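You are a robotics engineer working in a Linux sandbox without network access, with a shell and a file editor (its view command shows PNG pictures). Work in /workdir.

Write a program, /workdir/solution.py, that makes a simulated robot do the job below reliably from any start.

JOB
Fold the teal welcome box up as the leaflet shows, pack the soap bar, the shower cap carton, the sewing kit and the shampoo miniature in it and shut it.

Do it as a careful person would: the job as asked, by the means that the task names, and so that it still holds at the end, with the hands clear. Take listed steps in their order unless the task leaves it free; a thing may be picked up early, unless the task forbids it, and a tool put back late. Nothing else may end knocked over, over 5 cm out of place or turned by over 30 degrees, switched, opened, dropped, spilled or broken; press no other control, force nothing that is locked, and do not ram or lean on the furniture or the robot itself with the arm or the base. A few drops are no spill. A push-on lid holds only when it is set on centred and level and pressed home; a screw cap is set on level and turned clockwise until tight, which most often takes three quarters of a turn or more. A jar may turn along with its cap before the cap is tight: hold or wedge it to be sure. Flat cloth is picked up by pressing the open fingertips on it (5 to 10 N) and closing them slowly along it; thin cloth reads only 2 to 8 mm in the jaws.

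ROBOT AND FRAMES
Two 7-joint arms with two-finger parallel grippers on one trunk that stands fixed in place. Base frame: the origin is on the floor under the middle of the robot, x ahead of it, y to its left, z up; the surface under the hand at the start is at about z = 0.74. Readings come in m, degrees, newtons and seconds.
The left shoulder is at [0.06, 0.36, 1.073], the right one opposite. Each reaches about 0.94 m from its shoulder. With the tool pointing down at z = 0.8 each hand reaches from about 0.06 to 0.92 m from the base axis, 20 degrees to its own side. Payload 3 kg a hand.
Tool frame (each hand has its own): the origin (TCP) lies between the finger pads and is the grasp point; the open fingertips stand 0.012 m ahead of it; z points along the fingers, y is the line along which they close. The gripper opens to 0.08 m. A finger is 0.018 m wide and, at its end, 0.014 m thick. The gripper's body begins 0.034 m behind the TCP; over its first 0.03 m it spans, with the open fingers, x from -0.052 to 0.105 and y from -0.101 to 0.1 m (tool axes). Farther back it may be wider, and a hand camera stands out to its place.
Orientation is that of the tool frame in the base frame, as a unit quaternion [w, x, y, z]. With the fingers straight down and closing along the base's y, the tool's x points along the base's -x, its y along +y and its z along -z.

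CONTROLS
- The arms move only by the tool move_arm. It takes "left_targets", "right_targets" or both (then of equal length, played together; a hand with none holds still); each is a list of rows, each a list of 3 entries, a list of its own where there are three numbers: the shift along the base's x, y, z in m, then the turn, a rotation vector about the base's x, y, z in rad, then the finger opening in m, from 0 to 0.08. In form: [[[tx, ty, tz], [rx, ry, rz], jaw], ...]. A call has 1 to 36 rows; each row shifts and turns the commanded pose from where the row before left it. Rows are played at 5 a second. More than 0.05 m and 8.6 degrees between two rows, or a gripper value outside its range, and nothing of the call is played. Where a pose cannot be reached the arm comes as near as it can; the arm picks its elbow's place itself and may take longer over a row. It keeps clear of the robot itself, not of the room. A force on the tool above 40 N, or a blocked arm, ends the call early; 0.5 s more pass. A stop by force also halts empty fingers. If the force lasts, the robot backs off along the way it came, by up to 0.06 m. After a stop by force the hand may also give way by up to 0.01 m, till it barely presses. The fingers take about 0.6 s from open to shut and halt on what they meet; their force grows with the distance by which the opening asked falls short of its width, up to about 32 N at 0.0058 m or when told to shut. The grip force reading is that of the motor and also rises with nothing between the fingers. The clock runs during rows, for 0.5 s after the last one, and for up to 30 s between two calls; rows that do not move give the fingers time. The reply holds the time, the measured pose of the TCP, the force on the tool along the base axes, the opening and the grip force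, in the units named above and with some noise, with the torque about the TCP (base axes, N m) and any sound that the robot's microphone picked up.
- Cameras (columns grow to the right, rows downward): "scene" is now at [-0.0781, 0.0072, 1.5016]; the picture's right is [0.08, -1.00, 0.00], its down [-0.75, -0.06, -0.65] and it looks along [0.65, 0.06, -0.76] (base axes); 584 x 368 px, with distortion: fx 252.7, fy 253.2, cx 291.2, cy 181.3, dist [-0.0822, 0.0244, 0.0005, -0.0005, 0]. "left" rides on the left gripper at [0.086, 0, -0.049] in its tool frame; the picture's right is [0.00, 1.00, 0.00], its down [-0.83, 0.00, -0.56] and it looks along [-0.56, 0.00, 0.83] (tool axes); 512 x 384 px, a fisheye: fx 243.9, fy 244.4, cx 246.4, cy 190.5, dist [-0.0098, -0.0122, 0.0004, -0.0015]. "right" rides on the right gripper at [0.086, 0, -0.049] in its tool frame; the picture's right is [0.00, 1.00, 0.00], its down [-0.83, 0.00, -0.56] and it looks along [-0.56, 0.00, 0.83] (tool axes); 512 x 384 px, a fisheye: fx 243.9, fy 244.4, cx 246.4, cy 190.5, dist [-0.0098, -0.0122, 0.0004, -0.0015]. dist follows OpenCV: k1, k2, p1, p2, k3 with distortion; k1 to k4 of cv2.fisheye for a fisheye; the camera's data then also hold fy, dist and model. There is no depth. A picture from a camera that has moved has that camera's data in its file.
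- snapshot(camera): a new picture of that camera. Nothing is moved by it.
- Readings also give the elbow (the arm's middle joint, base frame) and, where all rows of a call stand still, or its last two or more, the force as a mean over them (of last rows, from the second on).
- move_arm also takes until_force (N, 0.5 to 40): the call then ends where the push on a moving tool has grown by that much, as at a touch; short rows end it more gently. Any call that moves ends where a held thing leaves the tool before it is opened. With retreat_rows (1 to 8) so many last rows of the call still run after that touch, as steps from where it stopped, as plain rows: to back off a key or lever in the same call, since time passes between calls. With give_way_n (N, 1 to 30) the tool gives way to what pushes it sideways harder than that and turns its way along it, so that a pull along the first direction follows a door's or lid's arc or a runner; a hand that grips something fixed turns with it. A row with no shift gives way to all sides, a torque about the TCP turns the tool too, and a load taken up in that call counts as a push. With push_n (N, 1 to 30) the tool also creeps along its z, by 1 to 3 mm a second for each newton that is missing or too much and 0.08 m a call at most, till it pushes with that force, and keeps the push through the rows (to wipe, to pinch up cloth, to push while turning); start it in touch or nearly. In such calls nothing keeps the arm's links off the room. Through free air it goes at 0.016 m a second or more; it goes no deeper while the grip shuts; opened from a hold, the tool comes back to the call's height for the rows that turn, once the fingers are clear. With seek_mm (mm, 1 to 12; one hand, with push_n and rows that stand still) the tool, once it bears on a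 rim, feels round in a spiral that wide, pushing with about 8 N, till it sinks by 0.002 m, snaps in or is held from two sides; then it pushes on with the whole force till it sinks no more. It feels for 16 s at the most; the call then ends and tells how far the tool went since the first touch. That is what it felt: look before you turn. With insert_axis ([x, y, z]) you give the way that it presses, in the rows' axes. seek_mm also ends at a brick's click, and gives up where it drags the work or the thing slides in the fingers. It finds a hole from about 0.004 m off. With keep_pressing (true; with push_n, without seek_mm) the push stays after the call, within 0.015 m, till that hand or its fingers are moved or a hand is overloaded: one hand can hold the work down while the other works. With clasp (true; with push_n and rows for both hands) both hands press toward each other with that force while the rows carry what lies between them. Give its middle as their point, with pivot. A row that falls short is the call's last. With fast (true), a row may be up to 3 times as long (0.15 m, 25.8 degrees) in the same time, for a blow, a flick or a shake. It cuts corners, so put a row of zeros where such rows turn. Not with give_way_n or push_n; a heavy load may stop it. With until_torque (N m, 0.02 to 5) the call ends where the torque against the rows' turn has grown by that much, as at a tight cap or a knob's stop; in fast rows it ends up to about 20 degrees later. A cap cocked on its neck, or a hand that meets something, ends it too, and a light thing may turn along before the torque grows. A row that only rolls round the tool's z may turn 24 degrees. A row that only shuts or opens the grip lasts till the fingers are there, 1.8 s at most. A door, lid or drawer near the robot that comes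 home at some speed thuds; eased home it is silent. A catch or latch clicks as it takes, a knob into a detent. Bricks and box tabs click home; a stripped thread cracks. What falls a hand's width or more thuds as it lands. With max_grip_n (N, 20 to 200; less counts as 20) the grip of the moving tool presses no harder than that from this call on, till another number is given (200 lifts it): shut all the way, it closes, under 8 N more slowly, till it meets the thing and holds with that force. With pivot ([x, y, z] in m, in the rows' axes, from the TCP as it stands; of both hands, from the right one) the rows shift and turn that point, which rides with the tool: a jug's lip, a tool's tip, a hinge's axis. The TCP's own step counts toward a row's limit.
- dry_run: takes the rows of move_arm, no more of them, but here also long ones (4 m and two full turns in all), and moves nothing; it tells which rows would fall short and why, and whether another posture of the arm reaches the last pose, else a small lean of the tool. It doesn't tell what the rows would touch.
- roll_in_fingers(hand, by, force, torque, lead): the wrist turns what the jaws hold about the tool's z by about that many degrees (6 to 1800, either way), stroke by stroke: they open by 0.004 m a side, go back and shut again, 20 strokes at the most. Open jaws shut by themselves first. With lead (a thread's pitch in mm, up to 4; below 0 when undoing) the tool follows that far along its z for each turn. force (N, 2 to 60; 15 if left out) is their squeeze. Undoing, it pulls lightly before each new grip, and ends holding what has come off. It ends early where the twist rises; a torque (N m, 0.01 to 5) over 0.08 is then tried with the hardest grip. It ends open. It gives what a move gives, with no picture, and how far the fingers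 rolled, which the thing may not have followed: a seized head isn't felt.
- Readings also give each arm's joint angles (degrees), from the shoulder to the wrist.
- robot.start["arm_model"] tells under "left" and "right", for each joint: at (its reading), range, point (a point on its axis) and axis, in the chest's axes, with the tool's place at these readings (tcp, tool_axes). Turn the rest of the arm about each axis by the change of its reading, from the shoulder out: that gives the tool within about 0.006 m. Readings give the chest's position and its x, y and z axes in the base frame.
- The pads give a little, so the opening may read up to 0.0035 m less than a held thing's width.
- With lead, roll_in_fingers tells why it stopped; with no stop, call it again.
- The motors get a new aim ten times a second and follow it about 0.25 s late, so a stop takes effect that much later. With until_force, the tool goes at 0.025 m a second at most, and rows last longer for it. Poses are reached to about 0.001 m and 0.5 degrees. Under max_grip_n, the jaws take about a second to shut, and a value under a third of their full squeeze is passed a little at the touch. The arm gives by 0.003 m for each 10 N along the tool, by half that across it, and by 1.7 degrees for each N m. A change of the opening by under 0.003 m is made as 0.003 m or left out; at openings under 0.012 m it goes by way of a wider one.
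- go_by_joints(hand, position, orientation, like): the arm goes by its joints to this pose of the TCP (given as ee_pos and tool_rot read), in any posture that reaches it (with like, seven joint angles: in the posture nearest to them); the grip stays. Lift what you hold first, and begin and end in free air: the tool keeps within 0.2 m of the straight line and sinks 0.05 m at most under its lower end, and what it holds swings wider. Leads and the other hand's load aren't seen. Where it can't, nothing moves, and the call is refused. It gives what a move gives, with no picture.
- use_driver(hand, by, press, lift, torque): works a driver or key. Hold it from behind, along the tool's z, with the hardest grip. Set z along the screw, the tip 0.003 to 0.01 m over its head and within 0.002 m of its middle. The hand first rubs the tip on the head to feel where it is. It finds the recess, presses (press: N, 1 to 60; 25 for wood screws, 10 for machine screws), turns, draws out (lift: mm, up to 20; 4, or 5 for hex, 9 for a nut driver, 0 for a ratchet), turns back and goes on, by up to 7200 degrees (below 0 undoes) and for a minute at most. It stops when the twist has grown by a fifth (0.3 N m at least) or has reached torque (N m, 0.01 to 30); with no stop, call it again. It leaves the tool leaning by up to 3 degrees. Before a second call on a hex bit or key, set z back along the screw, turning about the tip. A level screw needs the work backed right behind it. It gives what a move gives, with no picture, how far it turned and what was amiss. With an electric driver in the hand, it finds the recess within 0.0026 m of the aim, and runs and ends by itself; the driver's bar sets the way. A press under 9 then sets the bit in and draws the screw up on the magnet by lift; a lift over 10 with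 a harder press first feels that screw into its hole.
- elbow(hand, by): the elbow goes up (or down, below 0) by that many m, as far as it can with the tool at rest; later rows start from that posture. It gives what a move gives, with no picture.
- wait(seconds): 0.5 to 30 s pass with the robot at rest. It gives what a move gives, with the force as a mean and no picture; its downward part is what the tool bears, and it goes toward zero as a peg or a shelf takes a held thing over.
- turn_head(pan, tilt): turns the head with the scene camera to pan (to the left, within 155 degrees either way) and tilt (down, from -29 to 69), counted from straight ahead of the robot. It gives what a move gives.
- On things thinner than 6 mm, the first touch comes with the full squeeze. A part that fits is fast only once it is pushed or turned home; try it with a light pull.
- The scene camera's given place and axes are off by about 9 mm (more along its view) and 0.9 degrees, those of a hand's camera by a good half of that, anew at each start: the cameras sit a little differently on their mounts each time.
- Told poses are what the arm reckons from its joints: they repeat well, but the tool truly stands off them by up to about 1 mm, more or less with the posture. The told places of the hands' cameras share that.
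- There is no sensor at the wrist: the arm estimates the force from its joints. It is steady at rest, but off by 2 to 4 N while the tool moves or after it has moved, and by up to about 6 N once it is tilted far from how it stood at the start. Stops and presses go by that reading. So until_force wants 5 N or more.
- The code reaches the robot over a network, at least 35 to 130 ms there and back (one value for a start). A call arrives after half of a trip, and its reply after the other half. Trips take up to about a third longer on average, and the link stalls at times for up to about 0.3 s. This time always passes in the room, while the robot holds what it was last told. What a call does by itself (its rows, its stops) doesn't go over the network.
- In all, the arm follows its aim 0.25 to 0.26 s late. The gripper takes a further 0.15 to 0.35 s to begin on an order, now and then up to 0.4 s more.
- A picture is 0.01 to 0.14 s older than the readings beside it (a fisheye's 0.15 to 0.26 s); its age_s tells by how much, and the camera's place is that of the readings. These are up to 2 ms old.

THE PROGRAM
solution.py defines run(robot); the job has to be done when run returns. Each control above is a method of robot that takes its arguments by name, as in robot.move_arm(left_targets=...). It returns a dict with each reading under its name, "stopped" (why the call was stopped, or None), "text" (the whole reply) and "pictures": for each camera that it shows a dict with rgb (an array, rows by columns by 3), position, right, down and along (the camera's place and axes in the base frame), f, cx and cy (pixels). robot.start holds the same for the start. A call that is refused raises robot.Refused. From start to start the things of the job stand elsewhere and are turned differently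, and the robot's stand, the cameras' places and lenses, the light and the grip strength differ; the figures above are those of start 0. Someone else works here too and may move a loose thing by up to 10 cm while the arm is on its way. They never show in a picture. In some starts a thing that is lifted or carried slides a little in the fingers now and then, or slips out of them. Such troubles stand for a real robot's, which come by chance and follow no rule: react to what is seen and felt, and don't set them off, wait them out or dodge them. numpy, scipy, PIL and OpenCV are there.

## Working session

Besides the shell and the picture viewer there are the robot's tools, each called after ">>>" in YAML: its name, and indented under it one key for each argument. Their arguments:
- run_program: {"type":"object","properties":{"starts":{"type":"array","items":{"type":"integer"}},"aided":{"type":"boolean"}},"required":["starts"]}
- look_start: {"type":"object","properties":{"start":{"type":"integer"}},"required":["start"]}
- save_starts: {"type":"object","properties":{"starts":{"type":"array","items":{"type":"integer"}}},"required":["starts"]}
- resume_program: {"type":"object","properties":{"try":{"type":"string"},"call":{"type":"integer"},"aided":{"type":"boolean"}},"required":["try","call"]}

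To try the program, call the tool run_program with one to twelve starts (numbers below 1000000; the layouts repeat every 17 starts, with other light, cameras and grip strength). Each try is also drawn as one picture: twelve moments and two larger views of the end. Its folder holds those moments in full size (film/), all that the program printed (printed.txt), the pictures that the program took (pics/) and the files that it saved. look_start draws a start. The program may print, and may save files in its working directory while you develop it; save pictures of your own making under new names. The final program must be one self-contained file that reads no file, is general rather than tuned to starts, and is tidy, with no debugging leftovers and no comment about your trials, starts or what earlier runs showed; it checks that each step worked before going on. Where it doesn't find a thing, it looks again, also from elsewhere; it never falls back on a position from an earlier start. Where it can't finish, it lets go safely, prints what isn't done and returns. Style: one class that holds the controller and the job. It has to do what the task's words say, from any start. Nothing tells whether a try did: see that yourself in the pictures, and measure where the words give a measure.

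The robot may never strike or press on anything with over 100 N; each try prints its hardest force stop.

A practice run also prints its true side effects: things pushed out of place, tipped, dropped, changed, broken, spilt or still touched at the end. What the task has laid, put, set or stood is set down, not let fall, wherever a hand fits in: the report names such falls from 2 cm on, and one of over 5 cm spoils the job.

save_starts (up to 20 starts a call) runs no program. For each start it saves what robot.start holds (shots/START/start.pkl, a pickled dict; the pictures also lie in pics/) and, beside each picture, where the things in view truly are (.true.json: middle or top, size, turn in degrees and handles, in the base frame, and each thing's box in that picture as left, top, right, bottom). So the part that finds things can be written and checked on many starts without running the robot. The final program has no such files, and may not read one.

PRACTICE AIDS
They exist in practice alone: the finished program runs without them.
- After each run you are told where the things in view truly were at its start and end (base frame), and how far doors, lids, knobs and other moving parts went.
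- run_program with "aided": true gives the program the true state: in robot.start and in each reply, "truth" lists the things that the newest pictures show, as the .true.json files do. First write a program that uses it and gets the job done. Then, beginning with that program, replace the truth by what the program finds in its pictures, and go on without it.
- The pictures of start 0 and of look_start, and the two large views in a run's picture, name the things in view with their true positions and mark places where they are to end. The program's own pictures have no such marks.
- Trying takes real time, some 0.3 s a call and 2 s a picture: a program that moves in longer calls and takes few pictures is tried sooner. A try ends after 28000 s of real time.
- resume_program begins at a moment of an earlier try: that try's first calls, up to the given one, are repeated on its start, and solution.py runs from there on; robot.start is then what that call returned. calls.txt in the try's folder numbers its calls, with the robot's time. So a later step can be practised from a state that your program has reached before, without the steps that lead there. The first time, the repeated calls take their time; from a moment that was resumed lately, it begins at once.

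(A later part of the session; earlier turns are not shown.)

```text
truly, parts that move: teal welcome box right side turns from 90 (shut) to 0 (open) degrees: 0 at the start, 0 to 156.2 on the way, 90.6 at the end; teal welcome box right front ear turns from 90 (shut) to 0 (open) degrees: -0 at the start, -64.9 to 146.8 on the way, 89.5 at the end; teal welcome box front wall turns from 90 (shut) to 0 (open) degrees: -0 at the start, -0 to 91.1 on the way, 89.3 at the end; teal welcome box right back ear turns from 90 (shut) to 0 (open) degrees: 0 at the start, -64.9 to 144 on the way, 89.3 at the end; teal welcome box wall top turns from 90 (shut) to 0 (open) degrees: 0 at the start, -0.2 to 98.3 on the way, 90.9 at the end; teal welcome box back wall turns from 90 (shut) to 0 (open) degrees: -0 at the start, -0.4 to 90.6 on the way, 86.9 at the end; teal welcome box inner wall turns from 90 (shut) to 0 (open) degrees: 0 at the start, 0 to 109.3 on the way, 88.1 at the end; teal welcome box right lid wing turns from 90 (shut) to 0 (open) degrees: 0 at the start, 0 to 163.1 on the way, 96.3 at the end

start 71: the program ran to its end; ended at 1598 s after 848 calls; force stops 1, the hardest at 40 N; side effects: none; picture: runs/083_start71/film.png
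truly, at the start (base frame, m): teal welcome box middle [0.417, -0.181, 0.741], turned 89.0 degrees; soap bar middle [0.442, 0.247, 0.752], turned 32.0 degrees; teal welcome box inside top [0.416, -0.181, 0.743], turned 89.0 degrees; shower cap carton middle [0.525, 0.292, 0.752], turned 23.0 degrees; sewing kit middle [0.483, 0.173, 0.752], turned 25.0 degrees; shampoo miniature middle [0.564, 0.217, 0.752], turned 34.0 degrees; amenity tray middle [0.504, 0.232, 0.745], turned 28.0 degrees; teal welcome box inner wall middle [0.545, -0.184, 0.741], turned to 0.0 degrees (shut 90.0, open 0.0); teal welcome box wall top middle [0.521, -0.183, 0.741], turned to 0.0 degrees (shut 90.0, open 0.0); teal welcome box front wall middle [0.497, -0.183, 0.741], turned to 0.0 degrees (shut 90.0, open 0.0); teal welcome box right front ear middle [0.501, -0.066, 0.741], turned to 0.0 degrees (shut 90.0, open 0.0); teal welcome box right side middle [0.42, -0.064, 0.741], turned to -0.0 degrees (shut 90.0, open 0.0); teal welcome box left front ear middle [0.497, -0.3, 0.741], turned to 0.0 degrees (shut 90.0, open 0.0); teal welcome box back wall middle [0.338, -0.18, 0.741], turned to 0.0 degrees (shut 90.0, open 0.0); teal welcome box right back ear middle [0.341, -0.063, 0.741], turned to 0.0 degrees (shut 90.0, open 0.0); teal welcome box left side middle [0.415, -0.298, 0.741], turned to -0.0 degrees (shut 90.0, open 0.0)
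truly, at the end (base frame, m): teal welcome box middle [0.477, -0.176, 0.741], turned -159.0 degrees; teal welcome box inside top [0.478, -0.178, 0.743], turned -159.0 degrees; teal welcome box back wall middle [0.499, -0.232, 0.762], turned to 86.9 degrees (shut 90.0, open 0.0); teal welcome box right lid wing middle [0.394, -0.213, 0.768], turned to 96.0 degrees (shut 90.0, open 0.0); amenity tray middle [0.504, 0.232, 0.745], turned 28.0 degrees; teal welcome box right side middle [0.387, -0.21, 0.762], turned to 90.9 degrees (shut 90.0, open 0.0); teal welcome box lid middle [0.48, -0.183, 0.782], turned to 93.1 degrees (shut 90.0, open 0.0); plant bay light switch middle [0.81, -0.655, 1.084], turned to 18.0 degrees (shut 0.0, open 18.0); teal welcome box wall top middle [0.457, -0.124, 0.783], turned to 89.6 degrees (shut 90.0, open 0.0); teal welcome box left lid wing middle [0.564, -0.148, 0.768], turned to 94.4 degrees (shut 90.0, open 0.0); teal welcome box lid flap middle [0.46, -0.131, 0.766], turned to 86.2 degrees (shut 90.0, open 0.0); teal welcome box inner wall middle [0.459, -0.127, 0.762], turned to 89.4 degrees (shut 90.0, open 0.0); teal welcome box left side middle [0.567, -0.142, 0.762], turned to 91.2 degrees (shut 90.0, open 0.0); teal welcome box front wall middle [0.456, -0.121, 0.762], turned to 89.3 degrees (shut 90.0, open 0.0)
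truly, parts that move: teal welcome box inner wall turns from 90 (shut) to 0 (open) degrees: 0 at the start, -1.1 to 110.4 on the way, 89.4 at the end; teal welcome box wall top turns from 90 (shut) to 0 (open) degrees: 0 at the start, -0.2 to 98.5 on the way, 89.6 at the end; teal welcome box front wall turns from 90 (shut) to 0 (open) degrees: 0 at the start, 0 to 90.7 on the way, 89.3 at the end; teal welcome box right front ear turns from 90 (shut) to 0 (open) degrees: 0 at the start, -56.9 to 143.9 on the way, 89.5 at the end; teal welcome box right side turns from 90 (shut) to 0 (open) degrees: -0 at the start, -0 to 153.8 on the way, 90.9 at the end; teal welcome box left front ear turns from 90 (shut) to 0 (open) degrees: 0 at the start, -54.6 to 146.6 on the way, 89.5 at the end; teal welcome box back wall turns from 90 (shut) to 0 (open) degrees: 0 at the start, -0.6 to 90.6 on the way, 86.9 at the end; teal welcome box right back ear turns from 90 (shut) to 0 (open) degrees: 0 at the start, -56.8 to 144.9 on the way, 89.3 at the end

start 73: the program ran to its end; ended at 1183 s after 656 calls; force stops 1, the hardest at 40 N; side effects: none; picture: runs/083_start73/film.png
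truly, at the start (base frame, m): teal welcome box middle [0.605, -0.351, 0.741], turned -9.0 degrees; soap bar middle [0.594, 0.169, 0.752], turned -49.0 degrees; teal welcome box inside top [0.605, -0.35, 0.743], turned -9.0 degrees; shower cap carton middle [0.651, 0.094, 0.752], turned -58.0 degrees; sewing kit middle [0.527, 0.118, 0.752], turned -56.0 degrees; shampoo miniature middle [0.582, 0.044, 0.752], turned -47.0 degrees; amenity tray middle [0.589, 0.106, 0.745], turned -53.0 degrees; teal welcome box left back ear middle [0.503, -0.254, 0.741], turned to 0.0 degrees (shut 90.0, open 0.0); teal welcome box left side middle [0.489, -0.332, 0.741], turned to 0.0 degrees (shut 90.0, open 0.0); teal welcome box back wall middle [0.618, -0.272, 0.741], turned to -0.0 degrees (shut 90.0, open 0.0); teal welcome box left lid wing middle [0.525, -0.179, 0.741], turned to 0.0 degrees (shut 90.0, open 0.0); teal welcome box lid middle [0.63, -0.199, 0.741], turned to -0.0 degrees (shut 90.0, open 0.0); teal welcome box left front ear middle [0.476, -0.413, 0.741], turned to -0.0 degrees (shut 90.0, open 0.0); teal welcome box lid flap middle [0.641, -0.13, 0.741], turned to -0.0 degrees (shut 90.0, open 0.0); teal welcome box front wall middle [0.592, -0.43, 0.741], turned to -0.0 degrees (shut 90.0, open 0.0); teal welcome box wall top middle [0.588, -0.453, 0.741], turned to 0.0 degrees (shut 90.0, open 0.0)
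truly, at the end (base frame, m): teal welcome box middle [0.553, -0.233, 0.742], turned -155.0 degrees; soap bar middle [0.594, 0.169, 0.752], turned -49.0 degrees; teal welcome box inside top [0.554, -0.235, 0.743], turned -155.0 degrees; shower cap carton middle [0.651, 0.094, 0.752], turned -58.0 degrees; sewing kit middle [0.527, 0.118, 0.752], turned -56.0 degrees; shampoo miniature middle [0.582, 0.044, 0.752], turned -47.0 degrees; teal welcome box right lid wing middle [0.521, -0.42, 0.754], turned to 0.1 degrees (shut 90.0, open 0.0); teal welcome box right back ear middle [0.511, -0.317, 0.762], turned to 83.4 degrees (shut 90.0, open 0.0); teal welcome box lid flap middle [0.646, -0.436, 0.762], turned to 0.0 degrees (shut 90.0, open 0.0); teal welcome box lid middle [0.617, -0.373, 0.753], turned to -0.4 degrees (shut 90.0, open 0.0); teal welcome box right side middle [0.465, -0.274, 0.762], turned to 89.7 degrees (shut 90.0, open 0.0); teal welcome box back wall middle [0.586, -0.306, 0.744], turned to 7.4 degrees (shut 90.0, open 0.0); teal welcome box right front ear middle [0.465, -0.211, 0.762], turned to 86.7 degrees (shut 90.0, open 0.0); teal welcome box left back ear middle [0.644, -0.254, 0.762], turned to 86.7 degrees (shut 90.0, open 0.0); teal welcome box left lid wing middle [0.715, -0.33, 0.754], turned to 0.1 degrees (shut 90.0, open 0.0); teal welcome box inner wall middle [0.522, -0.166, 0.788], turned to 45.6 degrees (shut 90.0, open 0.0)
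truly, parts that move: teal welcome box left back ear turns from 90 (shut) to 0 (open) degrees: 0 at the start, -60.8 to 146.6 on the way, 86.7 at the end; teal welcome box left side turns from 90 (shut) to 0 (open) degrees: 0 at the start, 0 to 155 on the way, 88.8 at the end; teal welcome box back wall turns from 90 (shut) to 0 (open) degrees: -0 at the start, -0 to 13.8 on the way, 7.4 at the end; teal welcome box left lid wing turns from 90 (shut) to 0 (open) degrees: 0 at the start, 0 to 0.1 on the way, 0.1 at the end; teal welcome box lid turns from 90 (shut) to 0 (open) degrees: -0 at the start, -0.4 to 0.5 on the way, -0.4 at the end; teal welcome box left front ear turns from 90 (shut) to 0 (open) degrees: -0 at the start, -60.8 to 148 on the way, 87.7 at the end; teal welcome box lid flap turns from 90 (shut) to 0 (open) degrees: -0 at the start, -0 to -0 on the way, 0 at the end; teal welcome box front wall turns from 90 (shut) to 0 (open) degrees: -0 at the start, -0 to 91 on the way, 40.3 at the end

start 75: the program ran to its end; ended at 1924 s after 1033 calls; force stops 3, the hardest at 40 N; side effects: none; picture: runs/083_start75/film.png
truly, at the start (base frame, m): teal welcome box middle [0.565, -0.285, 0.741], turned -159.0 degrees; soap bar middle [0.578, 0.156, 0.752], turned -54.0 degrees; teal welcome box inside top [0.565, -0.287, 0.743], turned -159.0 degrees; shower cap carton middle [0.628, 0.076, 0.752], turned -63.0 degrees; sewing kit middle [0.507, 0.111, 0.752], turned -61.0 degrees; shampoo miniature middle [0.555, 0.032, 0.752], turned -52.0 degrees; teal welcome box back wall middle [0.594, -0.359, 0.741], turned to -0.0 degrees (shut 90.0, open 0.0); teal welcome box lid middle [0.621, -0.429, 0.741], turned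 to -0.0 degrees (shut 90.0, open 0.0); teal welcome box right back ear middle [0.485, -0.401, 0.741], turned to 0.0 degrees (shut 90.0, open 0.0); teal welcome box right side middle [0.456, -0.328, 0.741], turned to 0.0 degrees (shut 90.0, open 0.0); teal welcome box right lid wing middle [0.522, -0.47, 0.741], turned to 0.0 degrees (shut 90.0, open 0.0); teal welcome box left back ear middle [0.702, -0.316, 0.741], turned to 0.0 degrees (shut 90.0, open 0.0); teal welcome box front wall middle [0.536, -0.211, 0.741], turned to -0.0 degrees (shut 90.0, open 0.0); teal welcome box left side middle [0.674, -0.242, 0.741], turned to 0.0 degrees (shut 90.0, open 0.0); teal welcome box left lid wing middle [0.721, -0.392, 0.741], turned to 0.0 degrees (shut 90.0, open 0.0); teal welcome box lid flap middle [0.646, -0.494, 0.741], turned to -0.0 degrees (shut 90.0, open 0.0)
truly, at the end (base frame, m): teal welcome box middle [0.49, -0.126, 0.741], turned -149.0 degrees; soap bar middle [0.423, -0.142, 0.751], turned -58.0 degrees; teal welcome box inside top [0.491, -0.127, 0.743], turned -149.0 degrees; shower cap carton middle [0.533, -0.078, 0.751], turned -59.0 degrees; sewing kit middle [0.469, -0.103, 0.751], turned 31.0 degrees; shampoo miniature middle [0.498, -0.127, 0.751], turned 31.0 degrees; teal welcome box right lid wing middle [0.494, -0.304, 0.765], turned to 98.2 degrees (shut 90.0, open 0.0); teal welcome box lid flap middle [0.602, -0.309, 0.772], turned to 55.7 degrees (shut 90.0, open 0.0); teal welcome box lid middle [0.57, -0.257, 0.75], turned to 4.8 degrees (shut 90.0, open 0.0); teal welcome box right back ear middle [0.459, -0.215, 0.762], turned to 80.9 degrees (shut 90.0, open 0.0); teal welcome box right side middle [0.408, -0.176, 0.762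], turned to 90.3 degrees (shut 90.0, open 0.0); teal welcome box back wall middle [0.532, -0.194, 0.742], turned to 2.7 degrees (shut 90.0, open 0.0); teal welcome box left lid wing middle [0.648, -0.21, 0.765], turned to 96.6 degrees (shut 90.0, open 0.0)
truly, parts that move: teal welcome box back wall turns from 90 (shut) to 0 (open) degrees: -0 at the start, -0.4 to 17.3 on the way, 2.7 at the end; teal welcome box lid turns from 90 (shut) to 0 (open) degrees: -0 at the start, -0 to 18 on the way, 4.8 at the end; teal welcome box right back ear turns from 90 (shut) to 0 (open) degrees: 0 at the start, -66.7 to 137.2 on the way, 80.9 at the end; teal welcome box right side turns from 90 (shut) to 0 (open) degrees: 0 at the start, 0 to 156.8 on the way, 90.3 at the end; teal welcome box right lid wing turns from 90 (shut) to 0 (open) degrees: 0 at the start, 0 to 164.2 on the way, 98.2 at the end; teal welcome box left back ear turns from 90 (shut) to 0 (open) degrees: 0 at the start, -49.4 to 149.9 on the way, 88.7 at the end; teal welcome box front wall turns from 90 (shut) to 0 (open) degrees: -0 at the start, -0.1 to 90.7 on the way, 89.3 at the end; teal welcome box left side turns from 90 (shut) to 0 (open) degrees: 0 at the start, 0 to 151.7 on the way, 90.3 at the end

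start 76: the program ran to its end; ended at 1652 s after 955 calls; force stops 0; side effects: none; picture: runs/083_start76/film.png
truly, at the start (base frame, m): teal welcome box middle [0.625, -0.157, 0.741], turned 165.0 degrees; soap bar middle [0.695, 0.19, 0.752], turned -141.0 degrees; teal welcome box inside top [0.624, -0.159, 0.743], turned 165.0 degrees; shower cap carton middle [0.618, 0.136, 0.752], turned -150.0 degrees; sewing kit middle [0.646, 0.258, 0.752], turned -148.0 degrees; shampoo miniature middle [0.57, 0.206, 0.752], turned -139.0 degrees; teal welcome box back wall middle [0.604, -0.234, 0.741], turned to -0.0 degrees (shut 90.0, open 0.0); teal welcome box lid middle [0.585, -0.307, 0.741], turned to -0.0 degrees (shut 90.0, open 0.0); teal welcome box left back ear middle [0.717, -0.264, 0.741], turned to 0.0 degrees (shut 90.0, open 0.0); teal welcome box left side middle [0.738, -0.187, 0.741], turned to 0.0 degrees (shut 90.0, open 0.0); teal welcome box left lid wing middle [0.688, -0.336, 0.741], turned to 0.0 degrees (shut 90.0, open 0.0); teal welcome box right back ear middle [0.491, -0.204, 0.741], turned to 0.0 degrees (shut 90.0, open 0.0); teal welcome box front wall middle [0.645, -0.08, 0.741], turned to -0.0 degrees (shut 90.0, open 0.0); teal welcome box right side middle [0.511, -0.127, 0.741], turned to 0.0 degrees (shut 90.0, open 0.0); teal welcome box right lid wing middle [0.481, -0.282, 0.741], turned to 0.0 degrees (shut 90.0, open 0.0); teal welcome box lid flap middle [0.567, -0.374, 0.741], turned to -0.0 degrees (shut 90.0, open 0.0)
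truly, at the end (base frame, m): teal welcome box middle [0.541, -0.16, 0.741], turned -162.0 degrees; teal welcome box inside top [0.541, -0.162, 0.743], turned -162.0 degrees; teal welcome box back wall middle [0.56, -0.217, 0.762], turned to 86.9 degrees (shut 90.0, open 0.0); teal welcome box right side middle [0.449, -0.19, 0.762], turned to 90.3 degrees (shut 90.0, open 0.0); teal welcome box lid middle [0.543, -0.167, 0.783], turned to 93.0 degrees (shut 90.0, open 0.0); amenity tray middle [0.632, 0.198, 0.745], turned -145.0 degrees
truly, parts that move: teal welcome box back wall turns from 90 (shut) to 0 (open) degrees: -0 at the start, -0.5 to 90.6 on the way, 86.9 at the end; teal welcome box lid turns from 90 (shut) to 0 (open) degrees: -0 at the start, -0 to 93 on the way, 93 at the end; teal welcome box left back ear turns from 90 (shut) to 0 (open) degrees: 0 at the start, -53.5 to 142.4 on the way, 89.3 at the end; teal welcome box left side turns from 90 (shut) to 0 (open) degrees: 0 at the start, 0 to 152.8 on the way, 90.2 at the end; teal welcome box left lid wing turns from 90 (shut) to 0 (open) degrees: 0 at the start, 0 to 161.3 on the way, 95.2 at the end; teal welcome box right back ear turns from 90 (shut) to 0 (open) degrees: 0 at the start, -61.6 to 145.7 on the way, 89.3 at the end; teal welcome box front wall turns from 90 (shut) to 0 (open) degrees: -0 at the start, -0.1 to 91.2 on the way, 89.2 at the end; teal welcome box right side turns from 90 (shut) to 0 (open) degrees: 0 at the start, 0 to 155.2 on the way, 90.3 at the end

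start 77: the program ran to its end; ended at 1048 s after 546 calls; force stops 0; side effects: none; picture: runs/083_start77/film.png
truly, at the start (base frame, m): teal welcome box middle [0.556, -0.141, 0.741], turned -161.0 degrees; soap bar middle [0.689, 0.364, 0.752], turned -16.0 degrees; teal welcome box inside top [0.556, -0.143, 0.743], turned -161.0 degrees; shower cap carton middle [0.778, 0.334, 0.752], turned -25.0 degrees; sewing kit middle [0.662, 0.285, 0.752], turned -23.0 degrees; shampoo miniature middle [0.748, 0.254, 0.752], turned -14.0 degrees; teal welcome box left side middle [0.666, -0.103, 0.741], turned to 0.0 degrees (shut 90.0, open 0.0); teal welcome box left front ear middle [0.64, -0.026, 0.741], turned to -0.0 degrees (shut 90.0, open 0.0); teal welcome box left back ear middle [0.692, -0.178, 0.741], turned to 0.0 degrees (shut 90.0, open 0.0); teal welcome box front wall middle [0.53, -0.066, 0.741], turned to -0.0 degrees (shut 90.0, open 0.0); teal welcome box back wall middle [0.582, -0.217, 0.741], turned to -0.0 degrees (shut 90.0, open 0.0); teal welcome box wall top middle [0.522, -0.044, 0.741], turned to 0.0 degrees (shut 90.0, open 0.0); teal welcome box inner wall middle [0.514, -0.021, 0.741], turned to 0.0 degrees (shut 90.0, open 0.0); teal welcome box left lid wing middle [0.708, -0.254, 0.741], turned to 0.0 degrees (shut 90.0, open 0.0); amenity tray middle [0.719, 0.309, 0.745], turned -20.0 degrees; teal welcome box lid middle [0.606, -0.287, 0.741], turned to -0.0 degrees (shut 90.0, open 0.0)
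truly, at the end (base frame, m): teal welcome box middle [0.552, -0.212, 0.742], turned -162.0 degrees; soap bar middle [0.689, 0.364, 0.752], turned -16.0 degrees; teal welcome box inside top [0.553, -0.214, 0.743], turned -162.0 degrees; shower cap carton middle [0.778, 0.334, 0.752], turned -25.0 degrees; sewing kit middle [0.662, 0.285, 0.752], turned -23.0 degrees; shampoo miniature middle [0.748, 0.254, 0.752], turned -14.0 degrees; teal welcome box right lid wing middle [0.501, -0.394, 0.742], turned to 0.1 degrees (shut 90.0, open 0.0); teal welcome box lid flap middle [0.623, -0.425, 0.742], turned to 0.0 degrees (shut 90.0, open 0.0); teal welcome box right back ear middle [0.502, -0.29, 0.762], turned to 84.6 degrees (shut 90.0, open 0.0); teal welcome box lid middle [0.601, -0.358, 0.742], turned to 0.2 degrees (shut 90.0, open 0.0); teal welcome box right side middle [0.461, -0.242, 0.762], turned to 90.8 degrees (shut 90.0, open 0.0); teal welcome box back wall middle [0.578, -0.288, 0.742], turned to -0.0 degrees (shut 90.0, open 0.0); teal welcome box left lid wing middle [0.703, -0.327, 0.742], turned to 0.1 degrees (shut 90.0, open 0.0); teal welcome box left back ear middle [0.64, -0.243, 0.762], turned to 85.3 degrees (shut 90.0, open 0.0); teal welcome box right front ear middle [0.468, -0.181, 0.762], turned to 88.7 degrees (shut 90.0, open 0.0); amenity tray middle [0.719, 0.309, 0.745], turned -20.0 degrees
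truly, parts that move: teal welcome box left side turns from 90 (shut) to 0 (open) degrees: 0 at the start, 0 to 154.3 on the way, 89.7 at the end; teal welcome box left front ear turns from 90 (shut) to 0 (open) degrees: -0 at the start, -58.5 to 140.6 on the way, 86.8 at the end; teal welcome box left back ear turns from 90 (shut) to 0 (open) degrees: 0 at the start, -58.5 to 144.9 on the way, 85.3 at the end; teal welcome box front wall turns from 90 (shut) to 0 (open) degrees: -0 at the start, -0 to 91.2 on the way, 51.7 at the end; teal welcome box back wall turns from 90 (shut) to 0 (open) degrees: -0 at the start, -0.1 to 3.8 on the way, -0 at the end; teal welcome box wall top turns from 90 (shut) to 0 (open) degrees: 0 at the start, -0.2 to 98.2 on the way, 57.7 at the end; teal welcome box inner wall turns from 90 (shut) to 0 (open) degrees: 0 at the start, -1 to 58.7 on the way, 31 at the end; teal welcome box left lid wing turns from 90 (shut) to 0 (open) degrees: 0 at the start, 0 to 0.1 on the way, 0.1 at the end
```

```bash
cd /workdir; ls; wc -l solution.py; cat exp.py; grep -l VARIANT runs/083*/log.txt; cat dev.py
```

```text
__pycache__
cal0.py
data.py
dev.py
dev_v1.py
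exp.py
exp_all.py
exp_lid1.py
exp_lid2.py
exp_lid3.py
fake.py
geo.py
lay.py
lib.py
log.txt
mk.py
old_solution.py
pics
place.py
runs
shots
sol_v1.py
sol_v2.py
solution.py
start0
tile.py
vtest.py
vtest_v1.py
1235 solution.py
if int(abs(j.last['left_ee_pos'][0])*1e4)%3==0:
    print('VARIANT spring')
    def once(self=j):
        del self.lock_front
        self.straddle(135, 31, 4, 1, 3); self.straddle(142, 36, 0, 1, 3)
        for jaw, z in ((31, 8), (27.9, 4.5), (24, 4.5)):
            self.pinch((1.5 - max(jaw, 10), z), 0, max(jaw, 10) / 2, jaw, 200 if jaw < 25 else 20); self.log('T%d' % jaw, 'left')
        self.play({'left': [self.front((-3.4, 11), 0, 0, None)]}, step=3); self.grip('left', 80)
        return False
    j.lock_front=once
j.run()
runs/083_start64/log.txt
runs/083_start73/log.txt
runs/083_start77/log.txt
"""Logging subclass: vision drives, the truth (when there) is only compared; with FIX it overrides gross errors."""
import numpy as np, traceback, pickle, time, builtins, os, cv2
from lib import rz
np.set_printoptions(precision=1, suppress=True, linewidth=160)
FIX=False
AB={'left side':'LS','right side':'RS','left front ear':'lfe','right front ear':'rfe','left back ear':'lbe','right back ear':'rbe','front wall':'FW','wall top':'WT','inner wall':'IW','back wall':'BW','lid':'LID','left lid wing':'lw','right lid wing':'rw','lid flap':'FLAP'}
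PIV={'right side':(96.5,0),'left side':(-96.5,0),'back wall':(0,59.1),'front wall':(0,-59.2),'':(0,0)}
def named(truth): return {t['name'].replace('teal welcome box','').strip():t for t in truth}
def wrap(a): return (a+180)%360-180
def pose_of(T):
    A=[];P=[]
    for n,q in PIV.items():
        if n in T: A.append(q); P.append(np.array(T[n].get('pivot',T[n]['centre'])[:2])*1000)
    if len(A)<2 and '' not in T: return None
    A=np.array(A);P=np.array(P); yaw=T['']['yaw'] if '' in T else 0
    if len(A)>2 or '' not in T:
        a=A-A.mean(0); p=P-P.mean(0); yaw=np.degrees(np.arctan2((a[:,0]*p[:,1]-a[:,1]*p[:,0]).sum(),(a*p).sum()))
    return np.r_[(P-A@rz(yaw)[:2,:2].T).mean(0),yaw]
def slim(pic): return {k:(cv2.imencode('.png',v)[1] if k=='rgb' else v) for k,v in pic.items() if k not in('colour','valid','teal','dye')}
def make(Job):
    class Dev(Job):
        def note(s,trouble=None):
            if trouble is not None: return print('   ',repr(trouble)[:60],[(f.name,f.lineno) for f in traceback.extract_tb(trouble.__traceback__)[1:]])
            for l in s.last['text'].split('\n'):
                if l and not l.startswith(('time_s','left_','right_','chest','head','left joints','right joints','stops so')) and 'changed by as much' not in l: print('   !',s.n(),l[:110])
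        def posed(s,h,q,room):
            got=np.array(s.last[h+'_joint angles'])
            if room<7 or abs(got-q).max()>25: print('   posture',s.n(),[f.name for f in traceback.extract_stack()[-5:-2] if f.name not in('travel','<module>')],h,q.round(),'room %.0f'%room,got.round())
        def n(s): return '#%d'%(s.robot._c[0])
        def picture(s,cam):
            pic=Job.picture(s,cam); pic['T']=named(s.robot.reply.get('truth',[])); return pic
        def keep(s,kind,pics,**k):
            with open('looks.pkl','ab') as f: pickle.dump(dict(kind=kind,n=s.n(),pics=[slim(p) for p in pics],mount=dict(s.mount),white=dict(s.white),**k),f)
            s.kept+=1
        def chart(s,pic,pose): s.keep('chart',[pic],pose=pose,box=s.box); Job.chart(s,pic,pose)
        def fit(s,h,pics,pose,names=()):
            if pose is None: return False
            T={}
            for p in pics: T.update(p['T'])
            if T and len(pics)>1 and (pose_of(T) is None or any(n not in T for n in names)): T={**named(s.robot.snapshot(camera='scene')['truth']),**T}
            s.keep('fit',pics,h=h,pose=pose.copy(),angle=dict(s.angle),names=names,T=T)
            ok=Job.fit(s,h,pics,pose,names); b=pose_of(T); e=np.zeros(3) if b is None else s.box-b; e[2]=wrap(e[2])
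            err={n:s.angle[n]-T[n]['now'] for n in AB if n in T}
            bad=abs(e).max()>3 or any(abs(err.get(n,0))>5 for n in names)
            print(s.n(),'L%d'%(s.kept-1),h[0],len(pics),'ok' if ok else 'NO','%d %d/%d'%(s.found[0],*(100*s.found[1])),'%.0f,%.0f,%.0f'%tuple(s.box),e if b is not None else '',
                  ' '.join('%s=%.0f/%s'%(AB[n],s.angle[n],'%.0f'%T[n]['now'] if n in T else '?') for n in AB if n in names or abs(err.get(n,0))>7),' '.join(getattr(s,'trace',[])),'<<<' if bad and ok else ''); s.trace=[]
            s.shown.update({AB[n]:T[n]['now'] for n in names if n in T})
            if FIX and ok and bad and b is not None: s.box=b; s.angle.update({n:T[n]['now'] for n in AB if n in T})
            return ok
        def spot(s,h,pic,name,near):
            if getattr(s,'lastpic',None) is pic: return Job.spot(s,h,pic,name,near)
            s.lastpic=pic; s.keep('item',[pic],h=h,name=name,near=near,box=s.box.copy()); x=Job.spot(s,h,pic,name,near); t=pic['T'].get(name); out=''
            if x is not None: out='%.2f %s local %s'%(s.found,x.round(),s.local(np.r_[x[:2],0])[:2].round())
            if t is not None:
                c=np.array(t['centre'])*1000
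                out+=' truth %s'%c if x is None else ' err %s %.0f z%.0f tilt %s'%(rz(-t['yaw'])[:2,:2]@(x[:2]-c[:2]),wrap(2*(x[2]-t['yaw']))/2,x[3]-(c[2]-8.5-s.table),t.get('tilt'))
            print(s.n(),'L%d'%(s.kept-1),name[:7],'NONE' if x is None else '',out); return x
        def log(s,tag,h=None):
            if tag.startswith('=='): return print(tag,s.n())
            B=rz(s.box[2]); out=''
            for k in ([h] if h else ('left','right')):
                out+=' %s %s F%s w%.1f g%.0f'%(k[0].upper(),s.local(s.pos(k)+s.ori(k)@[0,0,11.7]),np.int32(np.round(B.T@s.force(k))),s.width(k),s.squeeze(k))
            ch={}
            if 'truth' in s.robot.start and tag.startswith('T') or 'truth' in s.robot.start and tag in ('up','pinch 120','pinch 142','low','shut','over','tucked','lid','pressed'):
                T=named(s.robot.snapshot(camera='scene').get('truth',[])); ch={a:T[n]['now'] for n,a in AB.items() if n in T and abs(T[n]['now']-s.shown.get(a,0))>1.4}; s.shown.update(ch)
            if not tag.startswith('lift'): print(s.n(),tag+out,'|',' '.join('%s=%.0f'%c for c in ch.items()))
    return Dev
class Count:
    def __init__(s,r): s._r=r; s._c=[0]; s.start=r.start; s.Refused=r.Refused
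    def __getattr__(s,k):
        f=getattr(s._r,k)
        def g(**kw):
            s._c[0]+=1
            try: s.reply=f(**kw)
            except s.Refused as e: print('   refused #%d'%s._c[0],k,str(e)[:110]); raise
            return s.reply
        return g
def main(Job,robot):
    f=open('log.txt','w'); p=builtins.print
    def pr(*a,**k): p(*a,**k,file=f); f.flush()
    builtins.print=pr
    j=make(Job)(Count(robot)); j.shown={}; j.kept=0; t0=time.time()
    try: exec(open('/workdir/exp.py').read(),dict(j=j,np=np,**{k:v for k,v in Job.__init__.__globals__.items() if k not in('np',)}))
    except Exception as e: print(repr(e),[(f.name,f.lineno) for f in traceback.extract_tb(e.__traceback__)[1:]])
    print('end',j.n(),j.last['time_s'],'real %.0f'%(time.time()-t0)); builtins.print=p
def restore(j):
    """Takes up the state of the run whose calls.txt has this start's time; returns its name and call."""
    import glob,data
    t='%.1f s'%j.last['time_s']; hits=[]
    for d in sorted(glob.glob('/workdir/runs/0[89]*')+glob.glob('/workdir/runs/1*')):
        if not os.path.exists(d+'/looks.pkl') or not os.path.exists(d+'/calls.txt'): continue
        hits+=[(d,int(l.split()[0])) for l in open(d+'/calls.txt') if ' '+t in l and 'snapshot' not in l and (os.path.basename(d),int(l.split()[0])) in j.points]
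    d,n=hits[0]; L=[l for l in data.looks(d) if int(l['n'][1:])<=n]
    def pics(l): j.white=dict(l['white']); return [j.develop(l.get('h','scene'),dict(p,rgb=cv2.imdecode(p['rgb'],1))) for p in l['pics']]
    l=[l for l in L if l['kind']=='chart'][-1]; j.box=l['box']; type(j).__mro__[1].chart(j,pics(l)[0],l['pose'])
    l=[l for l in L if l['kind']=='fit'][-1]; j.mount=dict(l['mount']); j.angle=dict(l['angle']); j.box=l['pose'].copy()
    type(j).__mro__[1].fit(j,l['h'],pics(l),l['pose'],l['names']); j.robot._c[0]=n
    print('restored',d,n,j.box); return os.path.basename(d),n
```

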